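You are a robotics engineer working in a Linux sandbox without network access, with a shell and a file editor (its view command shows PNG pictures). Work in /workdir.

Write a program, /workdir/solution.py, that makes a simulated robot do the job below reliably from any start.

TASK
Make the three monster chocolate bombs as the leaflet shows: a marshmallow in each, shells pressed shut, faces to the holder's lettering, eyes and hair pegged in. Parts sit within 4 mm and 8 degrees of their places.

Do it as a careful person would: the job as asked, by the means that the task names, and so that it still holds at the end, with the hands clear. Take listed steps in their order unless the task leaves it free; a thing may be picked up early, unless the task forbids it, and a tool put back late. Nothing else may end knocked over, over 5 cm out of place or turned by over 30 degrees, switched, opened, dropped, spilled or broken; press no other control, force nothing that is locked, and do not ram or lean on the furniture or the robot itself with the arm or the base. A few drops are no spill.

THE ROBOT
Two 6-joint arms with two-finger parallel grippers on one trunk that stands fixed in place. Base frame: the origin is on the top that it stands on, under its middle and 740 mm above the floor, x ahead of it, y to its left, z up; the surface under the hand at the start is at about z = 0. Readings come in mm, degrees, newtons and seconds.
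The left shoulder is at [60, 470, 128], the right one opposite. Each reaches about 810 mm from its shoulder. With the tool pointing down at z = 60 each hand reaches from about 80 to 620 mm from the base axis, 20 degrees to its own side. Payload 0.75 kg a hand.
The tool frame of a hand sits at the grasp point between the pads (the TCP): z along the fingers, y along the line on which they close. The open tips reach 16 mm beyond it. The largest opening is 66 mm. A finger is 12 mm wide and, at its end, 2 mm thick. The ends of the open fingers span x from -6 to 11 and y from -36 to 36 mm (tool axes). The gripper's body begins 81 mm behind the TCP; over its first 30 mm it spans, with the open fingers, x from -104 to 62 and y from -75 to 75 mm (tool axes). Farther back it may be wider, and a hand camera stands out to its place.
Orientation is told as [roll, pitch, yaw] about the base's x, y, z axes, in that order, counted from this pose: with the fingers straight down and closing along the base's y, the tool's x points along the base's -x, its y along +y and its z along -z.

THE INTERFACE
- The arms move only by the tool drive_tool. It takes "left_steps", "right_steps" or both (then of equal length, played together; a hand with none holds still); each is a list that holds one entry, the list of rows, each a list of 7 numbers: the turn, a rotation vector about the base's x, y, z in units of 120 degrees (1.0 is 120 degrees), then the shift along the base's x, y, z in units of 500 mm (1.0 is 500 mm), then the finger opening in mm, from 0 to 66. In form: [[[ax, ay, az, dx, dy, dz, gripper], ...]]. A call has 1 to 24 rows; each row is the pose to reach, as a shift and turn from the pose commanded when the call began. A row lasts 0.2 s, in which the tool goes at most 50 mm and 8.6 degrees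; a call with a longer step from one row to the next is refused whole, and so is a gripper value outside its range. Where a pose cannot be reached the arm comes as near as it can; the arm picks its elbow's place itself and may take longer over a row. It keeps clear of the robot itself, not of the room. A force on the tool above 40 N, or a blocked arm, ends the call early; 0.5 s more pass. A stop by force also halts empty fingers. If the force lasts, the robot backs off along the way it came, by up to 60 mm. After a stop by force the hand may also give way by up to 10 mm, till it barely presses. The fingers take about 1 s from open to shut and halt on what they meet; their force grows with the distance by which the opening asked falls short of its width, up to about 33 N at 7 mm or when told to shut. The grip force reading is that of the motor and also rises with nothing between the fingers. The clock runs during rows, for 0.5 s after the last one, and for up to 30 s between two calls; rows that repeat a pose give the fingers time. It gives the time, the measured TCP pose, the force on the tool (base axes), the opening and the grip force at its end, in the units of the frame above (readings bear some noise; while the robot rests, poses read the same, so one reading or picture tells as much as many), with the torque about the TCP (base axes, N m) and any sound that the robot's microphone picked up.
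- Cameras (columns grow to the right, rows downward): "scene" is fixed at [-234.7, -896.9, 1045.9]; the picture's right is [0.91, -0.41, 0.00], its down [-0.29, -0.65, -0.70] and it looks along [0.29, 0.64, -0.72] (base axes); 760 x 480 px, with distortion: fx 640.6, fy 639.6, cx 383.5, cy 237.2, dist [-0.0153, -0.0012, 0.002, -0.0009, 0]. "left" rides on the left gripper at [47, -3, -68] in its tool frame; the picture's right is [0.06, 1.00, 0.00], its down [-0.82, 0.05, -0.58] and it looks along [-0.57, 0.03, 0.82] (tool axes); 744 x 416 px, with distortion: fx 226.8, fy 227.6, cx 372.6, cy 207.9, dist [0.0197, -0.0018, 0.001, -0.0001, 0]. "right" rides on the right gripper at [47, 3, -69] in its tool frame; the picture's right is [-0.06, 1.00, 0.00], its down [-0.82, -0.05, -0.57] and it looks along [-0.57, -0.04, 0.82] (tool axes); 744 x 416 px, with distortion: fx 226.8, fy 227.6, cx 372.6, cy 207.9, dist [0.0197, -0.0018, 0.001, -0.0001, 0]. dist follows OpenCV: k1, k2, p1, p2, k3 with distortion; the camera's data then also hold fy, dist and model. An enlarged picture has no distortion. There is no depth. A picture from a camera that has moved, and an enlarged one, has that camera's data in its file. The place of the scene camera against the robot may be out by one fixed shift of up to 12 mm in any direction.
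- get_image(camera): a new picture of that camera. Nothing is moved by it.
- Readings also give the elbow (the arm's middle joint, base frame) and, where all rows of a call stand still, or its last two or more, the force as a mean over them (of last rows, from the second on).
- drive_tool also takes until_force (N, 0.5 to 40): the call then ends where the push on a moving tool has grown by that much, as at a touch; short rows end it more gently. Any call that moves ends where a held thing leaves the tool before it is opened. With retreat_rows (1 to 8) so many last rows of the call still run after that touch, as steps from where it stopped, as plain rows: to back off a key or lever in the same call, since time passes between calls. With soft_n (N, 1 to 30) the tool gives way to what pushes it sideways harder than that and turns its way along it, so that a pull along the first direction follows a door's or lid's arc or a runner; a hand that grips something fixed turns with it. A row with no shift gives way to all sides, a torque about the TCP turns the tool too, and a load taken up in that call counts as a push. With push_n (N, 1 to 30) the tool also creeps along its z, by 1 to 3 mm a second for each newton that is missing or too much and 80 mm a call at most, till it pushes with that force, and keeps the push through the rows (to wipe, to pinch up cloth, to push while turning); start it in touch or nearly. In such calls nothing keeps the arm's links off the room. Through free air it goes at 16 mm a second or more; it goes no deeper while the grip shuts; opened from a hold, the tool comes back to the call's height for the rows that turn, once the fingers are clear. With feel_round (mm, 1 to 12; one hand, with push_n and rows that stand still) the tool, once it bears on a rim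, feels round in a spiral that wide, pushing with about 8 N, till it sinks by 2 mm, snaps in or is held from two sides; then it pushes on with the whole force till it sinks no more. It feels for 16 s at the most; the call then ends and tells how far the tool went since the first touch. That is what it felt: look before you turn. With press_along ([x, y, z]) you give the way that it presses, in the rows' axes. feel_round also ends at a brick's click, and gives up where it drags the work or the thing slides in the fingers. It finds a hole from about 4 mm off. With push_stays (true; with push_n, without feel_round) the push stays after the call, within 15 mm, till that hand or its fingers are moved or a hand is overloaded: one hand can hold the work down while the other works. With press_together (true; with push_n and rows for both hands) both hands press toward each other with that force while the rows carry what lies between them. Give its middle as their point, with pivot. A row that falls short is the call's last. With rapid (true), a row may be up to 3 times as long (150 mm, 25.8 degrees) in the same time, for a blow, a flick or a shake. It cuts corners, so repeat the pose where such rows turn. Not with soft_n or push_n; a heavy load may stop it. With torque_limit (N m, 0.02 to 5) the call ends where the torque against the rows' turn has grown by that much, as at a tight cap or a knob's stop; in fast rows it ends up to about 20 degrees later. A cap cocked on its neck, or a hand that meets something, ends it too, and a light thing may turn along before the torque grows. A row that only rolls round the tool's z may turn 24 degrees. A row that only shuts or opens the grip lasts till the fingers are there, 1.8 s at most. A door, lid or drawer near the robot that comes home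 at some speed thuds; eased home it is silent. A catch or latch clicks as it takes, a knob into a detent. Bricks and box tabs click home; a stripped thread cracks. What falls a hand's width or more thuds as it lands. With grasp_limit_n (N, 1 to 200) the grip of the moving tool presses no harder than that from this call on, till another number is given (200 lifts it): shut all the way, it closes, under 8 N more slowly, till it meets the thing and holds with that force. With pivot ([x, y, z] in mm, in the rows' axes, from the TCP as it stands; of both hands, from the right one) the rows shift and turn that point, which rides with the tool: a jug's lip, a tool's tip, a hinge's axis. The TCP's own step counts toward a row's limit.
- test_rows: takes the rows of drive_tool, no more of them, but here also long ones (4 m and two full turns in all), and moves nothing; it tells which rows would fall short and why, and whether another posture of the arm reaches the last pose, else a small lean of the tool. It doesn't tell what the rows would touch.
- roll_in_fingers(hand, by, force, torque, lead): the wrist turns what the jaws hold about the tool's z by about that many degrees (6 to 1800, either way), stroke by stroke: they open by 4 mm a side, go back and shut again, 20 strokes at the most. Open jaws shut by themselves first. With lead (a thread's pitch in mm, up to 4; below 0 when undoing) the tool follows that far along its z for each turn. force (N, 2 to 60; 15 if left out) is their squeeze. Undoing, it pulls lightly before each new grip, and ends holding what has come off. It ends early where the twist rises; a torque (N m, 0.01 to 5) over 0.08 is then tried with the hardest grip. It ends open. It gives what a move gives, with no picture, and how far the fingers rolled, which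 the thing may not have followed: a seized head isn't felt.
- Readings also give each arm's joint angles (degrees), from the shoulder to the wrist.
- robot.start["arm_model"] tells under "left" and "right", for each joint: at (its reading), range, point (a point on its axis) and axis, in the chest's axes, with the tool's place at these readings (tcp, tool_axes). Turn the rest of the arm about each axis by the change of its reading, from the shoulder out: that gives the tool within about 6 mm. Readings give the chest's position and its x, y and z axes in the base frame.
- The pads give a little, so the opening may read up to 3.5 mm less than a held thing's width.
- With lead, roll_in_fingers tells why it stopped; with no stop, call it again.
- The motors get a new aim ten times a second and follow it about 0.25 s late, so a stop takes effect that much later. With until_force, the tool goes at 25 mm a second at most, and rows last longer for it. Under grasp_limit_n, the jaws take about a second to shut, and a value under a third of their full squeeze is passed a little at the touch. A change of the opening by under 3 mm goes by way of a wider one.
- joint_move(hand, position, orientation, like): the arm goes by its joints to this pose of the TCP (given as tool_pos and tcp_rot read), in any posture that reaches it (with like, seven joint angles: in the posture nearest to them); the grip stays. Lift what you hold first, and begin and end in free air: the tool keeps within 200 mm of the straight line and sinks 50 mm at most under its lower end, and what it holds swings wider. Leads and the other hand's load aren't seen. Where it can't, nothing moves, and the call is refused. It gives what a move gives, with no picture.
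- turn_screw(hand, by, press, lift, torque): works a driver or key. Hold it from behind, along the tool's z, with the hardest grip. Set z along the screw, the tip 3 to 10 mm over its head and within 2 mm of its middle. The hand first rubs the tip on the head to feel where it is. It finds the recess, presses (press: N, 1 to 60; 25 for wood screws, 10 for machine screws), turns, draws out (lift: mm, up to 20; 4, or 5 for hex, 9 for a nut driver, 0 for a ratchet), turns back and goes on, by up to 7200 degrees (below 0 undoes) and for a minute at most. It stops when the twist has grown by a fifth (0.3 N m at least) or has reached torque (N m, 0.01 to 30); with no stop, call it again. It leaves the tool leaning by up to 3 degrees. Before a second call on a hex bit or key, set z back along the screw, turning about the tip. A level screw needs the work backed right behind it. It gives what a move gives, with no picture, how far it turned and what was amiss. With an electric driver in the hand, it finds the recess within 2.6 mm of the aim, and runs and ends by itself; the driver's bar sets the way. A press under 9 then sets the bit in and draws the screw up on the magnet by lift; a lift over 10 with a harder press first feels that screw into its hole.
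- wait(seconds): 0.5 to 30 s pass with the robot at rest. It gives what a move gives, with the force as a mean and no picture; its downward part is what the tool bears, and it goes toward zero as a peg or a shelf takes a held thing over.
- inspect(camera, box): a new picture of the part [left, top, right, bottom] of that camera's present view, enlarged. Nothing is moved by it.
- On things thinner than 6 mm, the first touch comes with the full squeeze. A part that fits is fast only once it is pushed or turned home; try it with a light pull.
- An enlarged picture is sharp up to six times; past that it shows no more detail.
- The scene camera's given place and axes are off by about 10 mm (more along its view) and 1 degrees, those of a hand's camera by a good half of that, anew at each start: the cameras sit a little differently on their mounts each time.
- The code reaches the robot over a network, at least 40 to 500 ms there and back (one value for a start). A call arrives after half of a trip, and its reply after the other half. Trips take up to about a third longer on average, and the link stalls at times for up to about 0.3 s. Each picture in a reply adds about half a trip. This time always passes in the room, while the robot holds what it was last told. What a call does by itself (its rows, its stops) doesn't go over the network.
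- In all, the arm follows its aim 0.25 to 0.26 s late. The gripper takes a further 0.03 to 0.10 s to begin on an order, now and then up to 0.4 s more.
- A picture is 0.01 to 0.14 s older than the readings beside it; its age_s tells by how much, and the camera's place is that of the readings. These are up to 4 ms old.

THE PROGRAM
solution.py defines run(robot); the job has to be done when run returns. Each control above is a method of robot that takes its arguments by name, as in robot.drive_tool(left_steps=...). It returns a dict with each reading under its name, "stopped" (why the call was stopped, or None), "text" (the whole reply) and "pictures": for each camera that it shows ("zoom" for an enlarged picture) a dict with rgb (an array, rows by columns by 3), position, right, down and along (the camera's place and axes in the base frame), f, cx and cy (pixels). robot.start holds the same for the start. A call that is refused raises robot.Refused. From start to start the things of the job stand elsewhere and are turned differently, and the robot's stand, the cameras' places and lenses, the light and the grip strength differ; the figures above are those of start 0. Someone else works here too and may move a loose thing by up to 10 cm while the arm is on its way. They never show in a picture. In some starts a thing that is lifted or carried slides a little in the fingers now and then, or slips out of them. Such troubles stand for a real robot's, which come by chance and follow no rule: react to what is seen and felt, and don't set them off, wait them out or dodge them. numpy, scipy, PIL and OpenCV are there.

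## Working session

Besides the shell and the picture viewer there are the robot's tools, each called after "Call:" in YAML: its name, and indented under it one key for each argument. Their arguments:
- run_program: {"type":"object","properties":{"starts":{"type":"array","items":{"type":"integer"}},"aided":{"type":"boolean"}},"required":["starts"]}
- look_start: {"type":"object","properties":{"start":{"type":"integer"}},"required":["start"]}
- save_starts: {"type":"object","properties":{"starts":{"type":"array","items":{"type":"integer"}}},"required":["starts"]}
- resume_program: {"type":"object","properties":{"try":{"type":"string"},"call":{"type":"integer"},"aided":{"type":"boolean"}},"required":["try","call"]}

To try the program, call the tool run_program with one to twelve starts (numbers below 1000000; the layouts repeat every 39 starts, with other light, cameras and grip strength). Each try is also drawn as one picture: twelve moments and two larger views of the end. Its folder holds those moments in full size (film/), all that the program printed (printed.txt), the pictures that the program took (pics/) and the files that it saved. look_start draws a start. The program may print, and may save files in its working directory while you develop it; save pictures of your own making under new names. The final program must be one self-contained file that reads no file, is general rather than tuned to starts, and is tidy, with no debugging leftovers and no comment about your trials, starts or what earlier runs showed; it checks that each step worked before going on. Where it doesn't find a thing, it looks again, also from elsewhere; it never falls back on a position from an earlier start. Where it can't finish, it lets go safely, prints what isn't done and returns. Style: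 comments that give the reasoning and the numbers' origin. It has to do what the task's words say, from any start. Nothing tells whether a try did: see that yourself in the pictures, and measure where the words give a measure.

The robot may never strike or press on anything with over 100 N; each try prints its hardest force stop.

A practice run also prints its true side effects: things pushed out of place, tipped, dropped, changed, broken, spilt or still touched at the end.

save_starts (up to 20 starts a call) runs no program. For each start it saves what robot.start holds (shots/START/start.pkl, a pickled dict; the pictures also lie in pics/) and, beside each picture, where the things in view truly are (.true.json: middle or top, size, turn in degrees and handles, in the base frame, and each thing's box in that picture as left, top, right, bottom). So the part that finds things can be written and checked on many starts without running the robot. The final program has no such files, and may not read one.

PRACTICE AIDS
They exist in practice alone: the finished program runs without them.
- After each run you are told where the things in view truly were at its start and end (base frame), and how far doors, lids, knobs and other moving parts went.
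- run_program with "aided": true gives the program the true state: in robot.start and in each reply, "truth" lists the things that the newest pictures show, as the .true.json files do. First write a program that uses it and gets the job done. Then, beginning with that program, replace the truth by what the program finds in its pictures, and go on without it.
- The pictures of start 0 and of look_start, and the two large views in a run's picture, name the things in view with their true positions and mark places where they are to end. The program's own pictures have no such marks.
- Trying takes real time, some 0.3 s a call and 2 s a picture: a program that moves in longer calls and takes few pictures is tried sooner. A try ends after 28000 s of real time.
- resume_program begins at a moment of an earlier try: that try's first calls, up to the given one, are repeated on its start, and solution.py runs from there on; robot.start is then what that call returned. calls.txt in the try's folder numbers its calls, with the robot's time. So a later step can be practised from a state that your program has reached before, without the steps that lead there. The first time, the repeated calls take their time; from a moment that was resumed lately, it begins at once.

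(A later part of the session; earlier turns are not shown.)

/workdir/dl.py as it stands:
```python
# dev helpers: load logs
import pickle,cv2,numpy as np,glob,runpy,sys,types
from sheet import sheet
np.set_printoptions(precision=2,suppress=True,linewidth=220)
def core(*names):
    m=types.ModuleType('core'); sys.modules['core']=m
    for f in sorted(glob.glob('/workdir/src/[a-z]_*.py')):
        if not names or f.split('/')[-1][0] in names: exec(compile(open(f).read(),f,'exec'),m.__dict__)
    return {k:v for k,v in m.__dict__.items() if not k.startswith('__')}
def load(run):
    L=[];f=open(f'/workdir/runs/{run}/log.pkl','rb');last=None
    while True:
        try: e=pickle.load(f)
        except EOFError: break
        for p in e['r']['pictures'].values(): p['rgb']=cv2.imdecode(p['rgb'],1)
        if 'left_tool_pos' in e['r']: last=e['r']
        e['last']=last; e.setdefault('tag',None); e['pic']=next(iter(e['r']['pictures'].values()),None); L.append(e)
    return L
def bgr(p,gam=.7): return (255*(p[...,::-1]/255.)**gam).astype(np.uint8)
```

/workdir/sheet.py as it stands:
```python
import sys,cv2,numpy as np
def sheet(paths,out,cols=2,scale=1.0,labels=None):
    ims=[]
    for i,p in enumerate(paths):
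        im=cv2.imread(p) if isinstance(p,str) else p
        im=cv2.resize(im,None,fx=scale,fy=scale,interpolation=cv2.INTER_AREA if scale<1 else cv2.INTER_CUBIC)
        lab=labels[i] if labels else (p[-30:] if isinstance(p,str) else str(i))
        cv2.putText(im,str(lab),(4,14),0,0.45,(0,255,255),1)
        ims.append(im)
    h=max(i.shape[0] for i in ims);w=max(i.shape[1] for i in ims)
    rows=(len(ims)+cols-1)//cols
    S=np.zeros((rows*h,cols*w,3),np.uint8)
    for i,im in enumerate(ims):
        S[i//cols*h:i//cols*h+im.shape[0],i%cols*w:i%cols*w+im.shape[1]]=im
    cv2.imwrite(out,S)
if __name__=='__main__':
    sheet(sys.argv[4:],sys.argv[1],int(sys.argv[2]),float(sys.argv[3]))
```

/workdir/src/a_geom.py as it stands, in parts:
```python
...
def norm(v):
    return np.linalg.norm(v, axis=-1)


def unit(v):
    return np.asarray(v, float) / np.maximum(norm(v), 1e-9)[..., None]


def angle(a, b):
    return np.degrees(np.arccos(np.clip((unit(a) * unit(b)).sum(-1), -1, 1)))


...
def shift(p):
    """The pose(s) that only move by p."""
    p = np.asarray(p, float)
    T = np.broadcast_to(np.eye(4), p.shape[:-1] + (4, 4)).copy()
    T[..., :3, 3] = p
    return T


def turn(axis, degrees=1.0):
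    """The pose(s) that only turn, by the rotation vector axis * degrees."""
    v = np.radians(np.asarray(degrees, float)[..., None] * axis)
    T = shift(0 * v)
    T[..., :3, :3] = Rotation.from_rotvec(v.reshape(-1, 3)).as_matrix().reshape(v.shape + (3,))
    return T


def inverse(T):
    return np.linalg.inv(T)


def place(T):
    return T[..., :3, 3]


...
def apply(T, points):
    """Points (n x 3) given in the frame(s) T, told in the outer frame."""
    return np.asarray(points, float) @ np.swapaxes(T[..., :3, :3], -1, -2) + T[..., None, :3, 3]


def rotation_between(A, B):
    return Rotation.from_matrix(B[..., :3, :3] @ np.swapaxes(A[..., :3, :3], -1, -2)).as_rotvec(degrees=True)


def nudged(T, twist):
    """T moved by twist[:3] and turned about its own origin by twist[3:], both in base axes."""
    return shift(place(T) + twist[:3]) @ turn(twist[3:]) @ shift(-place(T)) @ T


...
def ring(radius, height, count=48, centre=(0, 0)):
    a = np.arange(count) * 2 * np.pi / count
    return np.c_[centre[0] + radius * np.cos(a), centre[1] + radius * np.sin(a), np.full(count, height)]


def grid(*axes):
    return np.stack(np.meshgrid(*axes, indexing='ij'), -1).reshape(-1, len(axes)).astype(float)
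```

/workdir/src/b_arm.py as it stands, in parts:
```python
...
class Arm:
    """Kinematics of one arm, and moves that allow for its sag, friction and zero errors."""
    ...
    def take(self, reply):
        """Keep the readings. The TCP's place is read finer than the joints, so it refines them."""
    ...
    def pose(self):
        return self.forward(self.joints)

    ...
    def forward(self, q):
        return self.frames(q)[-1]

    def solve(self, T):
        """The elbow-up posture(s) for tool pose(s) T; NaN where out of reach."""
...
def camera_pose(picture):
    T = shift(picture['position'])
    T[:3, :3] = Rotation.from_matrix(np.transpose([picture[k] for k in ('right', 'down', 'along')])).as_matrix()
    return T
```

View /workdir/v/s1.png

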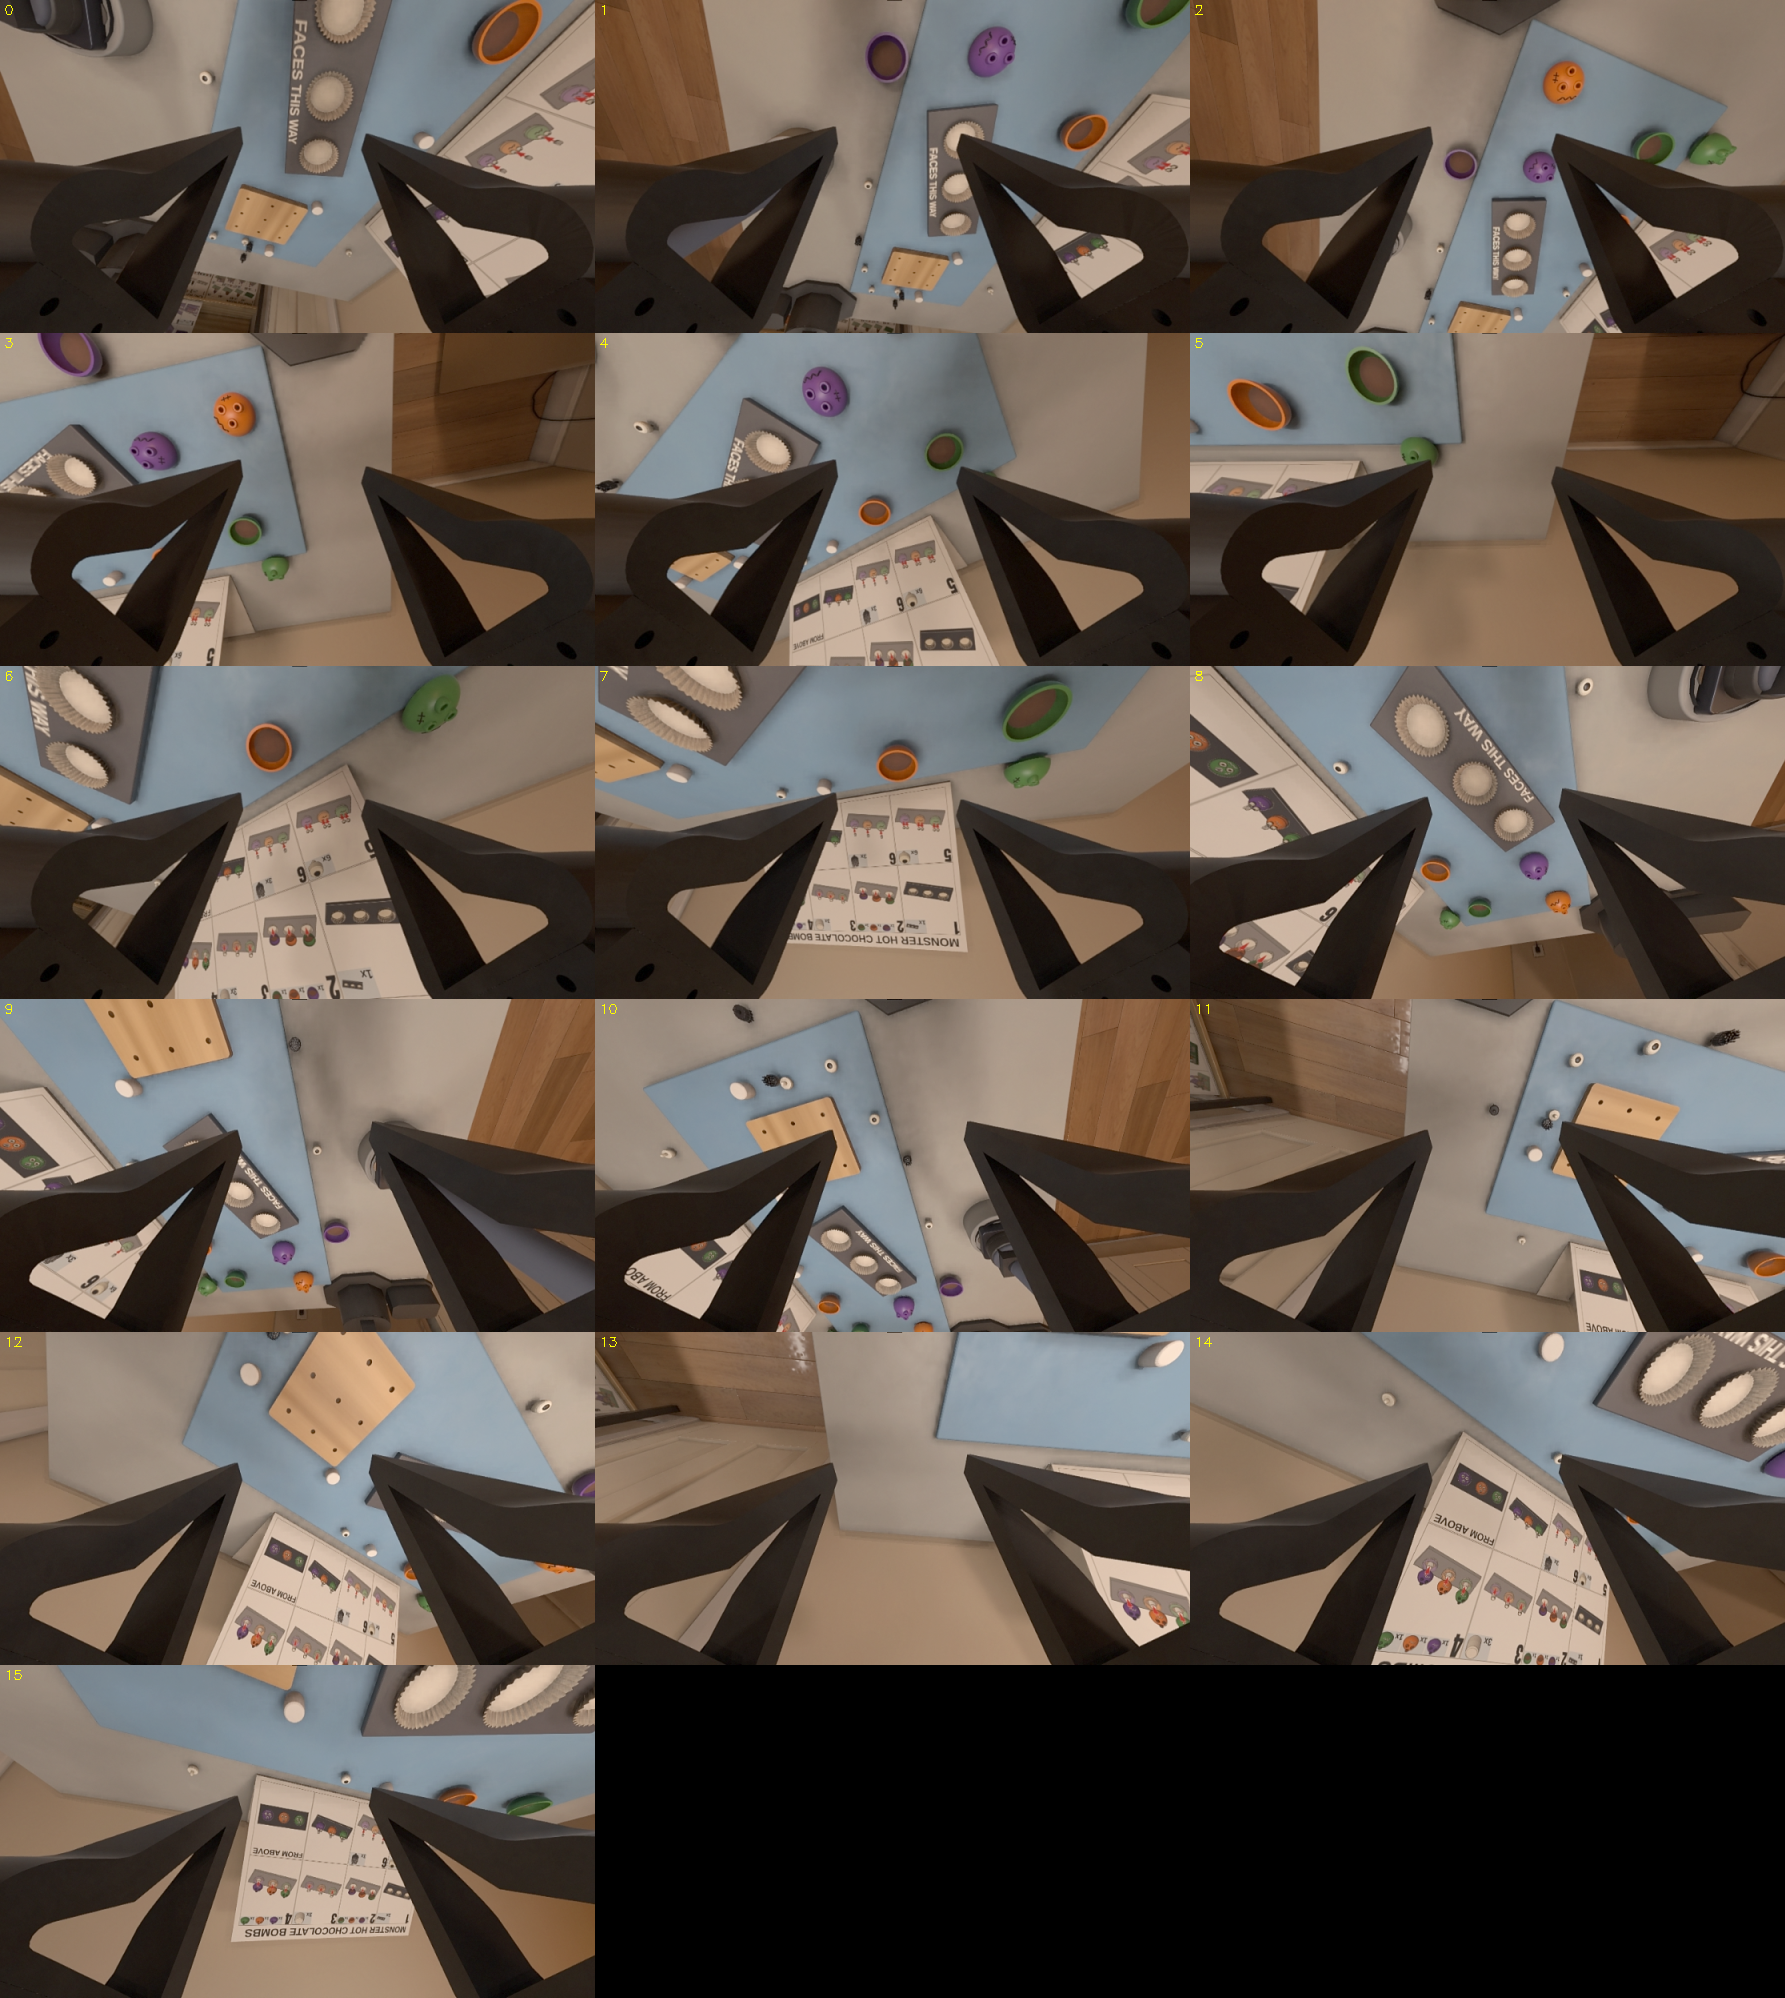

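```bash
cd /workdir; python - <<'EOF'
from dl import *
ims=[];lab=[]
for s in (2,13,20,25,31,16,0,10):
    L=load(f'013_start{s}')
    for e in L:
        if e['tag']=='part' and 'shell' not in e['extra']['name']: ims.append(bgr(e['pic']['rgb'],.8)[:,164:580]); lab.append(f"{s} {e['extra']['name'][-4:]} {e['extra']['tilt']}")
print(len(ims)); sheet(ims,'v/s1.png',9,.47,lab)
EOF
```

```text
57
```

View /workdir/v/s1.png

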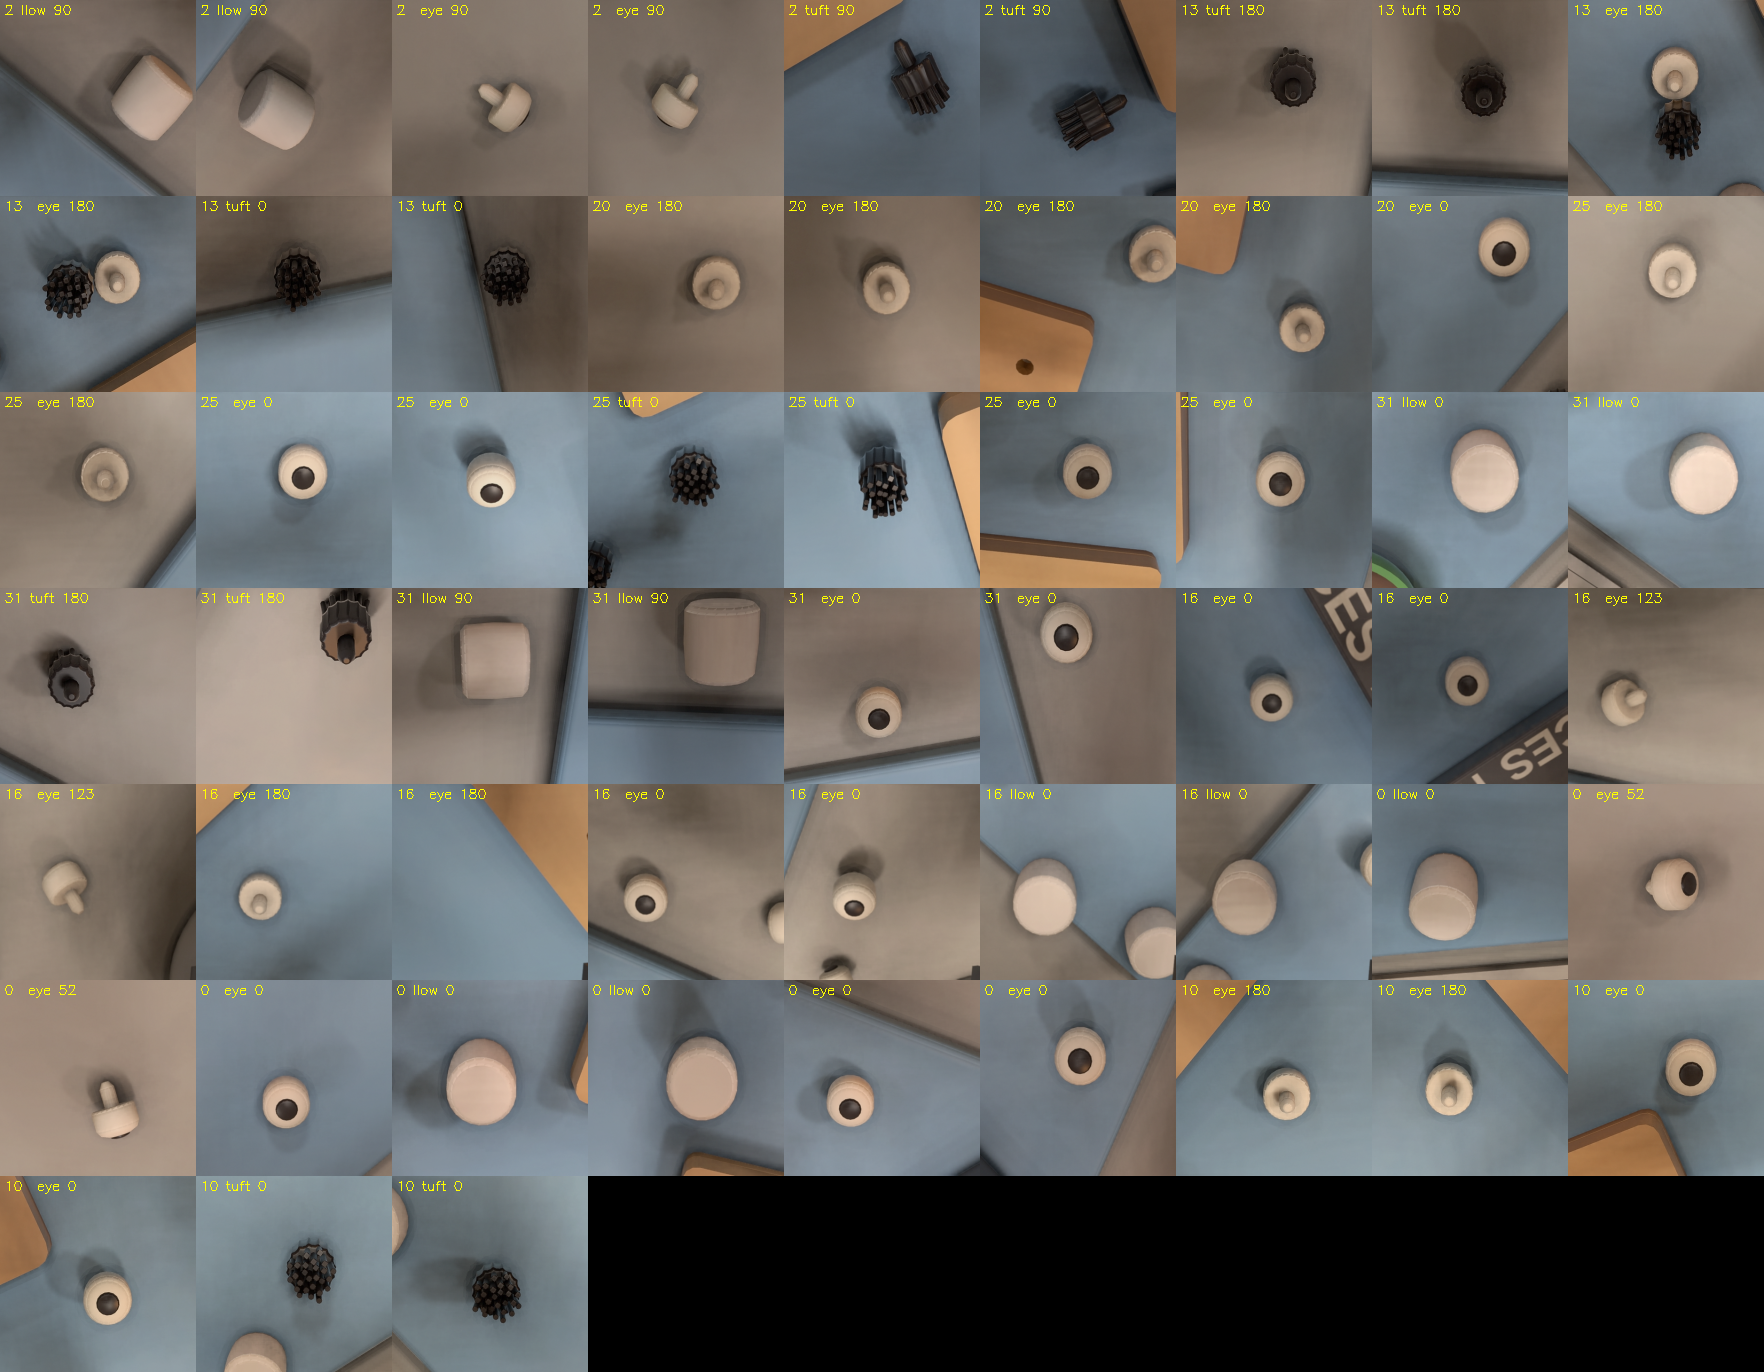

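```bash
cd /workdir; cat > src/c_view.py <<'EOF'

# ---------------------------------------------------------------- pictures and edges

# Channels are weighted sums of log R, G, B, so brightness and colour cast only add a constant.
LIGHT = (0.33, 0.34, 0.33)
DARK = (-0.33, -0.34, -0.33)
WHITE = (1.4, 0, -0.4)
BLUE = (-1, 0, 1)
WARM = (1, 0, -1)
TINTS = {'green': (-1, 2, -1), 'orange': WARM, 'purple': (1, -2, 1)}

# A finger as the hand camera shows it: its end is 9.8 wide and 1.4 thick, 16 beyond the TCP.
TIP = np.array([3.5, 0, 16.0])


def finger_section(back, gap):
    """Corners of the +y finger's cross-section, so far behind its end, in the tool frame."""
    return TIP + np.array([[x, gap / 2 + y, -back] for x in (4.9 + 0.204 * back, -4.9 - 0.363 * back)
                           for y in (0.103 * back, 1.43 + 0.444 * back)])


def sample(image, pixels, method=cv2.INTER_LINEAR):
    """Values of an image at an array of pixel positions; 0 outside it."""
    flat = np.clip(pixels, -9, 9999).astype(np.float32).reshape(-1, 2)
    padded = np.r_[flat, np.zeros((-len(flat) % 256 + 256, 2), np.float32)].reshape(-1, 256, 2)
    values = cv2.remap(image, padded, None, method)
    return values.reshape((-1,) + image.shape[2:])[:len(flat)].reshape(pixels.shape[:-1] + image.shape[2:])


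class View:
    """A hand camera's picture, free of distortion, and the place that it was taken from."""

    def __init__(self, picture, arm):
        self.rgb, self.f = picture['rgb'], picture['f']
        self.centre = np.array([picture['cx'], picture['cy']])
        self.filled = np.pad(np.ones(np.subtract(self.rgb.shape[:2], 4), np.uint8), 2)
        if 'dist' in picture:
            lens, ideal = (np.array([[self.f, 0, picture['cx']], [0, fy, picture['cy']], [0, 0, 1]])
                           for fy in (picture['fy'], self.f))
            self.rgb, self.filled = (cv2.undistort(image, lens, np.array(picture['dist']), None, ideal)
                                     for image in (self.rgb, self.filled))
        self.arm, self.gap = arm, arm.gap
        self.read = arm.solve(camera_pose(picture) @ inverse(arm.told_mount))
        self.channels = {}
        self.locate()

    def locate(self):
        """Apply the arm's present calibration, and mask what its fingers hide."""
        self.tool = self.arm.forward(self.read + self.arm.zero_error)
        self.pose = self.tool @ self.arm.mount
        self.clear = self.filled.copy()
        # Behind its taper a finger swells toward the camera.
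        root = grid([-30, 21], self.gap / 2 + np.array([3, 24]), [-36])
        knuckle = grid([-30, 31], self.gap / 2 + np.array([3, 60]), [-48, -62])
        for side in (1, -1):
            for piece in (np.r_[finger_section(0, self.gap), finger_section(48, self.gap)],
                          np.r_[finger_section(40, self.gap), root], np.r_[root, knuckle]):
                self.hide(apply(self.tool, piece * [1, side, 1]), 0.5)

    def hide(self, points, margin):
        """Mask the outline of a convex thing, widened by so many mm."""
        outline = cv2.convexHull(np.clip(self.project(points), -9999, 9999).astype(np.int32))
        cv2.fillConvexPoly(self.clear, outline, 0)
        cv2.polylines(self.clear, [outline], True, 0, int(2 * margin * self.f / 90) + 2)

    def channel(self, weights):
        if weights not in self.channels:
            smooth = cv2.GaussianBlur(self.rgb.astype(np.float32), (0, 0), 0.6 + self.f / 1500)
            self.channels[weights] = np.log(smooth + 8) @ np.float32(weights)
        return self.channels[weights]

    def local(self, points):
        return (points - place(self.pose)) @ self.pose[:3, :3]

    def project(self, points):
        local = self.local(np.asarray(points, float))
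        return local[..., :2] / np.maximum(local[..., 2:], 2) * self.f + self.centre

    def rays(self, pixels):
        flat = (np.asarray(pixels) - self.centre) / self.f
        return np.concatenate([flat, np.ones_like(flat[..., :1])], -1) @ self.pose[:3, :3].T

    def at_height(self, pixels, height):
        rays = self.rays(pixels)
        return place(self.pose) + rays * (height - self.pose[2, 3]) / np.minimum(rays[..., 2:], -1e-3)

    def sees(self, points):
        return sample(self.clear, self.project(points), cv2.INTER_NEAREST) > 0

    def values(self, weights, points):
        return sample(self.channel(weights), self.project(points))


class Edges:
    """Model points, each paired with the edge that a picture shows nearest to it.

    An edge and the camera span a plane, on which the model point ought to lie. planes holds
    their normals in the camera's frame, so a misfit comes out in mm at the thing itself.
    """

    def __init__(self, view, T, points, outward, weights, channel, reach, signed=True, mask=None):
        world = apply(T, points)
        pixels, depth = view.project(world), np.maximum(view.local(world)[:, 2], 2)
        spacing = np.maximum(reach * view.f / depth / 8, 0.5 + view.f / 2000)
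        stations = np.arange(-10, 11)
        lines = pixels[:, None] + (spacing[:, None] * stations)[..., None] * outward[:, None]
        beside = (outward[:, ::-1] * [1, -1])[:, None] * (1 + view.f / 1000)
        profile = sum(sample(view.channel(channel), lines + k * beside) for k in (-1, 0, 1)) / 3
        shown = sample(view.clear if mask is None else mask, lines, cv2.INTER_NEAREST) > 0
        drop = (profile[:, :-2] - profile[:, 2:]) * shown[:, :-2] * shown[:, 2:]
        drop = drop if signed else np.maximum(drop, -0.6 * drop)
        peak = (drop[:, 1:-1] >= drop[:, :-2]) & (drop[:, 1:-1] >= drop[:, 2:])
        nearness = np.exp(-0.5 * (stations[2:-2] * (spacing * depth / view.f)[:, None] / (0.7 * reach)) ** 2)
        best = np.argmax(np.sqrt(np.maximum(drop[:, 1:-1], 0)) * peak * nearness, 1)
        before, at, after = (drop[np.arange(len(best)), best + k] for k in range(3))
        offset = best - 8 + np.clip((before - after) / np.minimum(2 * (before - 2 * at + after), -1e-9), -0.5, 0.5)
        found = (pixels + (offset * spacing)[:, None] * outward - view.centre) / view.f
        planes = np.c_[outward, -(outward * found).sum(1)]
        keep = shown[:, 8:13].all(1) & (depth > 15)
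        self.view, self.points, self.planes = view, points[keep], unit(planes[keep])
        self.worth = weights[keep]
        # A step of 2 % in the channel is grain; from 8 % on it is a sure edge.
        self.weights = self.worth * np.clip((at[keep] - 0.02) / 0.06, 0, 1)

    def misfit(self, T, camera=None):
        camera = self.view.pose if camera is None else camera
        return (((apply(T, self.points) - place(camera)) @ camera[:3, :3]) * self.planes).sum(1)


def along_line(view, T, line, spacing):
    """Evenly spaced points of a model's polyline, with its left-hand normals in the picture."""
    pixels = view.project(apply(T, line))
    length = np.r_[0, np.cumsum(norm(np.diff(line, axis=0)) + 1e-9)]
    stations = np.arange(spacing / 2, length[-1], spacing)
    piece = np.searchsorted(length, stations) - 1
    points = np.array([np.interp(stations, length, column) for column in line.T]).T
    return points, unit(np.diff(pixels, axis=0))[piece][:, ::-1] * [1, -1]


class Shape:
    """A thing as convex pieces, which give its outline, and marks drawn on it.

    A mark is (polyline, channel, weight, facing): seen from where facing points, the line runs
    clockwise round the area that is the stronger in that channel.
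    """

    def __init__(self, pieces, channel, spacing, marks=(), signed=True, trust=None):
        self.pieces, self.channel, self.spacing, self.marks = pieces, channel, spacing, marks
        self.signed, self.trust = signed, trust
        self.points = np.concatenate(pieces)

    def outline(self, view, T):
        hulls = [piece[cv2.convexHull(np.float32(view.project(apply(T, piece))), returnPoints=False)[:, 0]]
                 for piece in self.pieces]
        corners = [view.project(apply(T, hull)) for hull in hulls]
        found = []
        for i, hull in enumerate(hulls):
            points, outward = along_line(view, T, np.r_[hull, hull[:1]], self.spacing)
            pixels, free = view.project(apply(T, points)), np.ones(len(points), bool)
            for other in corners[:i] + corners[i + 1:]:
                sides = unit(np.roll(other, -1, 0) - other)[:, ::-1] * [1, -1]
                free &= ((pixels[:, None] - other) * sides).sum(2).max(1) > 2
            found.append((points[free], outward[free]))
        return [np.concatenate(part) for part in zip(*found)]

    def edges(self, view, T, reach):
        points, outward = self.outline(view, T)
        eye = apply(inverse(T), [place(view.pose)])[0]
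        trust = np.ones(len(points)) if self.trust is None else self.trust(points, eye)
        found = [Edges(view, T, points, outward, trust, self.channel, reach, self.signed or reach > 1)]
        for line, channel, weight, facing in self.marks:
            if angle(facing, eye - line.mean(0)) < 72:
                points, outward = along_line(view, T, line, min(self.spacing, norm(line[1] - line[0]) * len(line) / 20))
                found.append(Edges(view, T, points, outward, np.full(len(points), weight), channel, reach))
        return found


def fit(shape, T, views, reaches, spread, prior=None, slack=0.0):
    """Pull pose T onto the edges in the views. Returns the pose and the share of edges that agree.

    spread is how far the pose may plausibly lie from the prior (three shifts and three turns in
    base axes, or a 6 x 6 covariance). Each view before the last may be off by slack mm.
    """
    prior = T if prior is None else prior
    count = 6 + 3 * (len(views) - 1)
    stiffness = np.eye(count) / max(slack, 0.01) ** 2
    stiffness[:6, :6] = np.diag(1 / np.square(spread)) if np.ndim(spread) == 1 else np.linalg.inv(spread)
    offsets, agreement = np.zeros((len(views), 3)), 0.0
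    for reach in reaches:
        found = [(i, edges) for i, view in enumerate(views) for edges in shape.edges(view, shift(offsets[i]) @ T, reach)]
        weights, worth = (np.concatenate([getattr(edges, name) for _, edges in found]) for name in ('weights', 'worth'))
        if weights.sum() < 6:
            return T, 0.0
        for _ in range(4):
            misfit = np.concatenate([edges.misfit(shift(offsets[i]) @ T) for i, edges in found])
            rows = []
            for i, edges in found:
                normals = edges.planes @ edges.view.pose[:3, :3].T
                rows.append(np.c_[normals, np.radians(np.cross(edges.points @ T[:3, :3].T, normals)),
                                  np.kron(np.eye(len(views))[i, :-1], normals)])
            J = np.concatenate(rows)
            # An edge point is good to about 0.25 mm; those far from the rest count little.
            pull = weights / (1 + (misfit / (0.3 * reach)) ** 2) / (0.25**2 + (0.2 * reach) ** 2)
            state = np.r_[place(T) - place(prior), rotation_between(prior, T), offsets[:-1].ravel()]
            step = -np.linalg.solve(J.T @ (J * pull[:, None]) + stiffness, J.T @ (pull * misfit) + stiffness @ state)
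            T = nudged(T, step[:6])
            offsets[:-1] += step[6:].reshape(-1, 3)
        agreement = (weights / (1 + (misfit / (0.35 * reach)) ** 4)).sum() / worth.sum()
    return T, agreement

EOF
cat > src/e_calib.py <<'EOF'

# ---------------------------------------------------------------- calibration

def finger_edges(view, reach):
    """The outline of both fingers' ends, matched in an enlarged picture."""
    end, back = finger_section(0, view.gap), finger_section(34, view.gap)
    outline = np.array([back[2], end[2], end[0], end[1], back[1]])
    found = []
    for line in (outline, outline[::-1] * [1, -1, 1]):
        points, outward = along_line(view, view.tool, line, 1.6)
        found.append(Edges(view, view.tool, points, outward, np.ones(len(points)), DARK, reach, mask=view.filled))
    return found


def find_mount(arm, views):
    """Find the camera's true place on the hand from the fingers, seen at two openings."""
    def pull(mount, reaches):
        for reach in reaches:
            arm.mount = mount
            for view in views:
                view.locate()
            found = [edges for view in views for edges in finger_edges(view, reach)]

            def misfits(twist):
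                camera = nudged(mount, twist)
                away = rotation_between(arm.told_mount, camera)
                return np.concatenate([e.misfit(np.eye(4), camera) * e.weights for e in found] + [0.2 * away])
            result = least_squares(misfits, np.zeros(6), loss='cauchy', f_scale=0.15 * reach)
            mount = nudged(mount, result.x)
        weights = np.concatenate([edges.weights for edges in found])
        return mount, np.mean(weights * (abs(result.fun[:-3]) < 0.15))

    # The mount can be 15 mm off, beyond the reach of the edge search: try shifts for contrast first.
    shifts = grid(*[np.arange(-18, 18.1, 1.5)] * 3)
    contrast = np.zeros(len(shifts))
    for view in views:
        end, back = finger_section(0, view.gap), finger_section(20, view.gap)
        rim = np.array([back[2], (back[2] + end[2]) / 2, end[2], end[0], (end[1] + back[1]) / 2, back[1]])
        away = np.array([[-1, -1, 0], [-1, -1, 0], [0, -1, 0.3], [1, -0.5, 1], [1.5, 1, 0], [1.5, 1, 0]])
        for side in (1, -1):
            outer, inner = (view.values(LIGHT, apply(view.tool, (rim + k * away) * [1, side, 1] - shifts[:, None]))
                            for k in (1.2, -1.2))
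            contrast += np.clip((outer - inner) * (inner > 0), -0.2, 0.5).sum(1)
    arm.mount, agreement = pull(shift(shifts[np.argmax(contrast)]) @ arm.mount, (3, 2, 1.2, 0.7, 0.5))
    for view in views:
        view.locate()
    return agreement

EOF
cat > t10.py <<'EOF'
from dl import *
globals().update(core())
import time
def draw(v,pts,scale=1,gam=.7,mask=True):
    im=bgr(v.rgb,gam).copy()
    if mask: im[v.clear==0,2]=np.minimum(im[v.clear==0,2].astype(int)+40,255)
    im=cv2.resize(im,None,fx=scale,fy=scale,interpolation=cv2.INTER_CUBIC)
    for P,col in zip(pts,[(0,255,0),(0,0,255),(255,0,255),(0,255,255),(255,255,0)]*19):
        for p in np.reshape(P,(-1,2)):
            if abs(p).max()<5000: cv2.circle(im,tuple(((p+.5)*scale*16-8).astype(int)),14,col,-1,cv2.LINE_AA,4)
    return im
class RB: pass
def setup(run):
    L=load(run); rb=RB(); rb.start=L[0]['r']; arms={h:Arm(rb,h) for h in('left','right')}
    for e in L[1:]:
        if e['pic'] is not None: a=arms[e['kw']['camera']]; a.take(e['last']); e['view']=View(e['pic'],a)
    return L,arms
RUNS=[f'013_start{s}' for s in (2,13,20,25,31,16,0,10)]
if __name__=='__main__':
    ims=[]
    for run in RUNS:
        L,arms=setup(run)
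        for h,a in arms.items():
            V=[e['view'] for e in L if e['tag']=='finger' and 'view' in e and e['view'].arm is a]
            for vv in (V[:2],V[2:]):
                a.mount=a.told_mount; [v.locate() for v in vv]
                t=time.time(); g=find_mount(a,vv); print(run,h,round(g,2),place(a.mount)-place(a.told_mount),rotation_between(a.told_mount,a.mount),round(time.time()-t,1))
            if len(ims)<6: ims+=[draw(v,[v.project(apply(v.tool,e.points)) for e in finger_edges(v,1)]) for v in vv]
    V=[e['view'] for e in L if e['tag']=='survey' and 'view' in e]; V=[V[0],V[-2],V[-1]];[v.locate() for v in V]
    sheet(ims+[draw(v,[]) for v in V],'v/s1.png',3,.75)
EOF
python t10.py
```

```text
013_start2 left 0.95 [ 5.73  2.89 -0.17] [-0.25  0.45  0.01] 0.1
013_start2 left 0.97 [ 5.85  2.91 -0.49] [-0.23  0.47  0.02] 0.1
013_start2 right 0.97 [-3.18 -1.1  -3.38] [-0.03  0.67  0.24] 0.1
013_start2 right 0.99 [-3.09 -1.08 -3.45] [0.   0.62 0.24] 0.1
013_start13 left 0.91 [ 0.04 -2.6  -4.49] [-0.06 -0.21  0.29] 0.1
013_start13 left 0.77 [ 0.46 -2.58 -5.25] [-0.04 -0.27  0.31] 0.1
013_start13 right 0.94 [-1.6  -2.78  0.14] [ 0.23 -0.78  0.2 ] 0.1
013_start13 right 0.99 [-1.75 -2.65  0.41] [ 0.32 -0.76  0.23] 0.1
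013_start20 left 0.88 [-4.84  2.7   8.29] [0.22 0.05 0.28] 0.1
013_start20 left 0.77 [-4.65  3.01  7.75] [0.28 0.09 0.45] 0.1
013_start20 right 0.92 [-6.84 -4.38  3.12] [-0.09 -0.08  0.14] 0.1
013_start20 right 0.82 [-6.82 -4.76  3.26] [-0.2  -0.13 -0.02] 0.1
013_start25 left 0.94 [ 4.82 -0.35  0.18] [-0.35 -0.14 -0.92] 0.1
013_start25 left 0.99 [ 4.98 -0.29  0.24] [-0.37 -0.21 -0.87] 0.1
013_start25 right 0.97 [-4.35 -3.39  3.49] [-0.79 -0.45 -0.26] 0.1
013_start25 right 0.99 [-4.23 -3.27  3.36] [-0.68 -0.49 -0.24] 0.1
013_start31 left 0.97 [-1.72 -9.03 -6.19] [-0.33  0.24  0.22] 0.1
013_start31 left 1.0 [-1.83 -8.93 -5.93] [-0.31  0.23  0.24] 0.1
013_start31 right 0.97 [-5.27 -8.1   5.63] [ 0.64 -0.3  -0.15] 0.1
013_start31 right 0.99 [-5.15 -8.19  5.45] [ 0.64 -0.32 -0.23] 0.1
013_start16 left 0.97 [  2.75  -4.11 -13.52] [-0.84  0.35  0.32] 0.1
013_start16 left 1.0 [  2.67  -4.09 -13.01] [-0.91  0.28  0.36] 0.1
013_start16 right 0.93 [ 7.18  8.96 -6.94] [-0.64 -0.05  0.03] 0.1
013_start16 right 0.99 [ 7.25  9.12 -7.37] [-0.56 -0.    0.05] 0.1
013_start0 left 0.98 [ 0.05 -1.11 -0.49] [-0.38  0.37  0.09] 0.1
013_start0 left 0.89 [-0.12 -0.99 -0.36] [-0.31  0.4   0.1 ] 0.1
013_start0 right 0.86 [ 2.81 -2.07  5.44] [-0.23  0.22  0.37] 0.1
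013_start0 right 0.98 [ 3.06 -1.9   4.58] [-0.16  0.31  0.43] 0.1
013_start10 left 0.87 [ 0.23 -4.82  1.07] [-0.22 -0.76 -0.6 ] 0.1
013_start10 left 1.0 [ 0.19 -5.02  0.8 ] [-0.34 -0.69 -0.64] 0.1
013_start10 right 0.71 [-1.68  1.88  7.1 ] [ 0.19 -0.29  0.26] 0.1
013_start10 right 0.69 [-1.65  1.99  7.09] [ 0.26 -0.31  0.3 ] 0.1
```

View /workdir/v/s1.png

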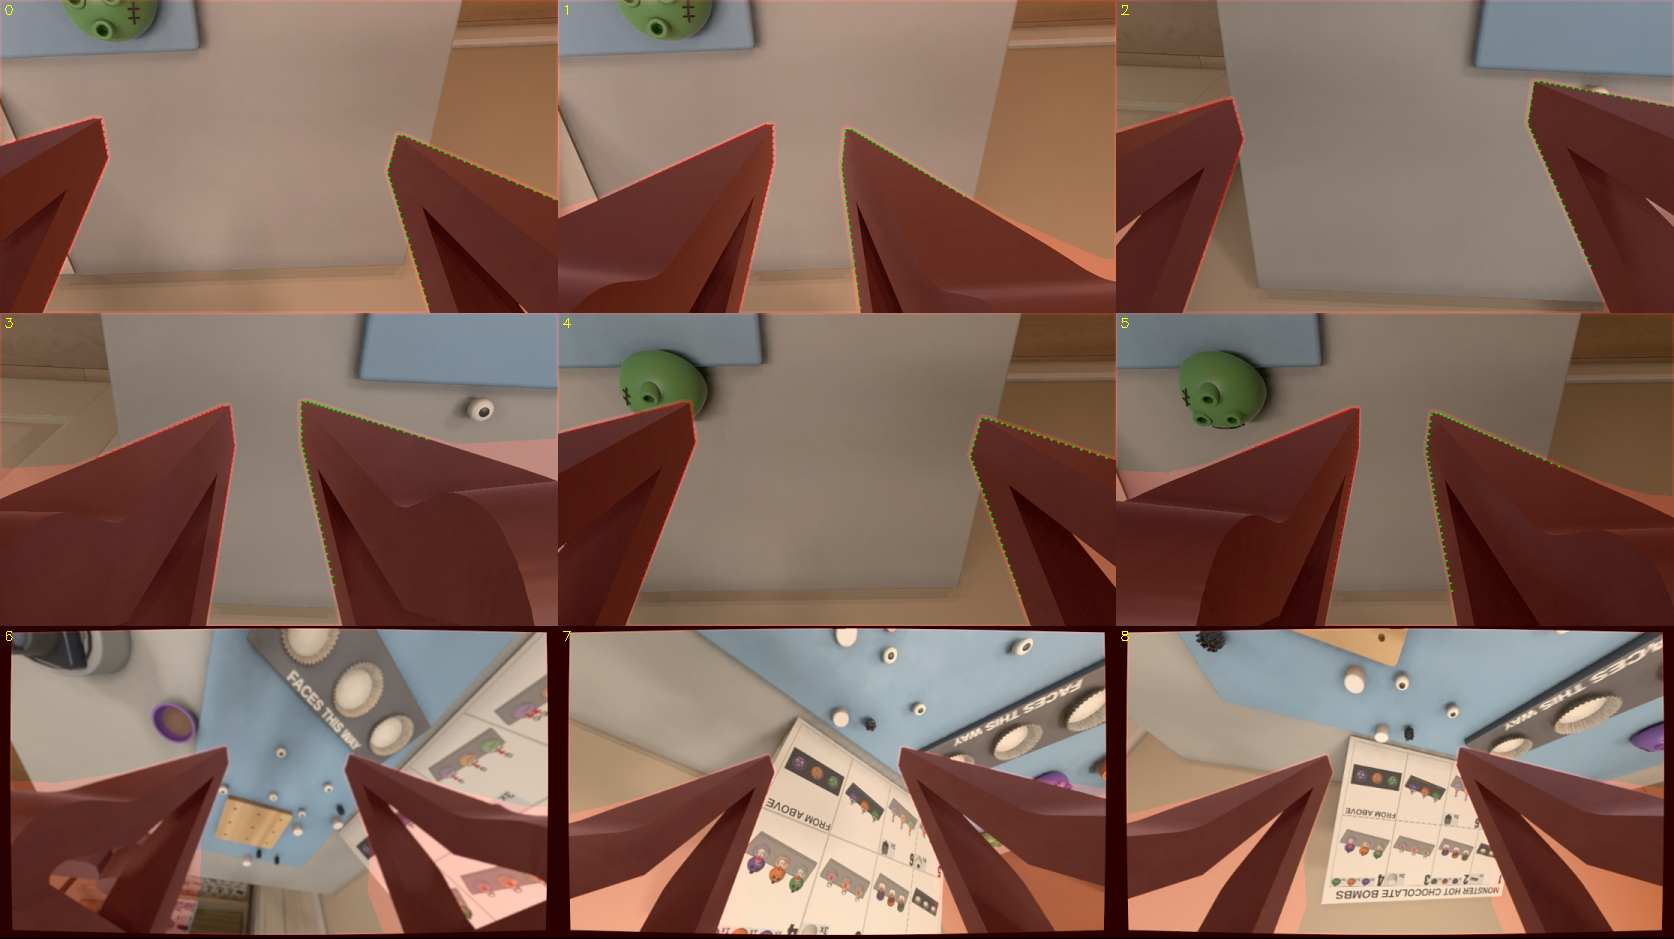

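```bash
cd /workdir; python - <<'EOF'
from t10 import *
for run in RUNS[:5]:
    L=load(run)
    for h in('left','right'):
        g=np.array([e['r'][h+'_finger_gap'] for e in L[3:] if 'left_tool_pos' in e['r']]); print(run,h,g[g>60].mean().round(2),g[g>60].std().round(2),g[g<60],end=' | ')
    print()
EOF
cat > src/d_shapes.py <<'EOF'

# ---------------------------------------------------------------- the things, as measured from pictures

MAT_TOP = 12.0
SHELL = 27.5
CASE_PITCH = 85.0
# The leaflet's order, from the left as one reads the holder's lettering.
COLOURS = ('green', 'orange', 'purple')


def box(length, width, low, high):
    return grid([-length / 2, length / 2], [-width / 2, width / 2], [low, high])


def lathe(*profile, count=48, centre=(0, 0)):
    """Points of a round piece from its (radius, height) profile."""
    return np.concatenate([ring(radius, height, count, centre) for radius, height in profile])


def circle(radius, height, centre=(0, 0)):
    """A closed line round a disc that faces up."""
    points = ring(radius, height, 48, centre)[::-1]
    return np.r_[points, points[:1]]


def rectangle(length, width, height):
    return np.array([[x * length / 2, y * width / 2, height] for x, y in ((1, 1), (1, -1), (-1, -1), (-1, 1), (1, 1))])


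# Holder: origin on top of its plate, x along the cases, the lettering on the -y side.
CASES = [np.array([k * CASE_PITCH, 0, 0]) for k in (-1, 0, 1)]
HOLDER = Shape([box(260, 100, -12, 0)], WARM, 7, [(circle(22, 1, c), LIGHT, 0.0, Z) for c in CASES])

EOF
cat > t11.py <<'EOF'
from t10 import *
def holder_score(view,T):
    plate=np.r_[grid([-122,-42,42,122],[-25,0,25],[0]),grid(np.arange(-120,121,30),[42],[0]),grid([-120,-100,100,120],[-42],[0])]
    floor=np.concatenate([ring(13,0,6,c) for c in CASES]); out=np.r_[grid(np.arange(-120,121,30),[-60,60],[-6]),grid([-140,140],[-35,0,35],[-6])]
    P=[apply(T,p) for p in (plate,floor,out)]; S=[view.sees(p) for p in P]
    mean=lambda ch,i:(view.values(ch,P[i])*S[i]).sum(1)/np.maximum(S[i].sum(1),1)
    share=np.minimum.reduce([s.mean(1) for s in S])
    return share**.5*(share>.3)*(np.minimum(mean(LIGHT,1)-mean(LIGHT,0),1)+2*(mean(BLUE,2)-mean(BLUE,0)))
ims=[];R={}
for run in RUNS:
    L,arms=setup(run); t=L[0]['r']['truth'][0]; H=shift([*t['centre'][:2],24])@turn(Z,t['yaw'])
    for h,a in arms.items():
        V=[e['view'] for e in L if e['tag']=='finger' and 'view' in e and e['view'].arm is a]
        for v in V: v.gap=66 if v.gap>60 else 16
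        find_mount(a,V)
        for e in L:
            if e['tag'] in('holder',) and 'view' in e and e['view'].arm is a:
                v=e['view']; v.locate(); G=grid(np.arange(-36,37,4),np.arange(-36,37,4),np.arange(-9,10,3))
                T=shift(np.c_[G[:,:2],0*G[:,0]]+place(H))@turn(Z,G[:,2]+t['yaw']); s=holder_score(v,T); k=s.argmax()
                T,ag=fit(HOLDER,T[k],[v],(10,6,4,2,1.5),[20,20,10,3,3,5]); print(run,h,G[k],s[k].round(2),round(ag,2),place(T)-place(H),rotation_between(H,T)) if len(ims)<6 else 0
                if run in RUNS[:1]: ims.append(draw(v,[v.project(apply(T,x.points)) for x in HOLDER.edges(v,T,1)]+[v.project(apply(T,rectangle(260,100,0)))],1.3,mask=False)[:380,130:840])
sheet(ims[:9],'v/s1.png',3,.85)
EOF
python t11.py
```

```text
013_start2 left 65.55 0.16 [15.8 16.2] | 013_start2 right 65.96 0.05 [15.6 15.7] | 
013_start13 left 66.06 0.13 [15.8 16.6] | 013_start13 right 65.96 0.05 [15.7 16.2] | 
013_start20 left 65.91 0.04 [16.4 15.9] | 013_start20 right 65.82 0.1 [16.3 16.5] | 
013_start25 left 65.45 0.15 [16.  15.8] | 013_start25 right 66.0 0.01 [16.4 15.8] | 
013_start31 left 65.74 0.13 [16.4 16.4] | 013_start31 right 65.99 0.1 [15.7 15.8] | 
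013_start2 left [8. 8. 0.] 1.44 0.94 [ 4.92  8.88 -0.2 ] [1.64 0.74 0.85]
013_start2 left [4. 8. 0.] 1.56 0.83 [ 7.16  7.22 -1.25] [2.52 3.17 1.21]
013_start2 left [ 4. 12.  3.] 1.25 0.96 [ 5.53 10.24 -2.13] [ 1.21 -1.34  0.91]
013_start2 left [0. 4. 0.] 1.43 0.67 [-4.53 11.62 12.07] [ 3.52 10.58  1.19]
013_start2 left [4. 8. 0.] 1.47 0.94 [7.13 9.03 0.59] [1.55 1.53 1.02]
013_start2 left [4. 8. 0.] 1.17 1.0 [ 3.71  7.21 -4.42] [1.62 1.22 0.53]
```

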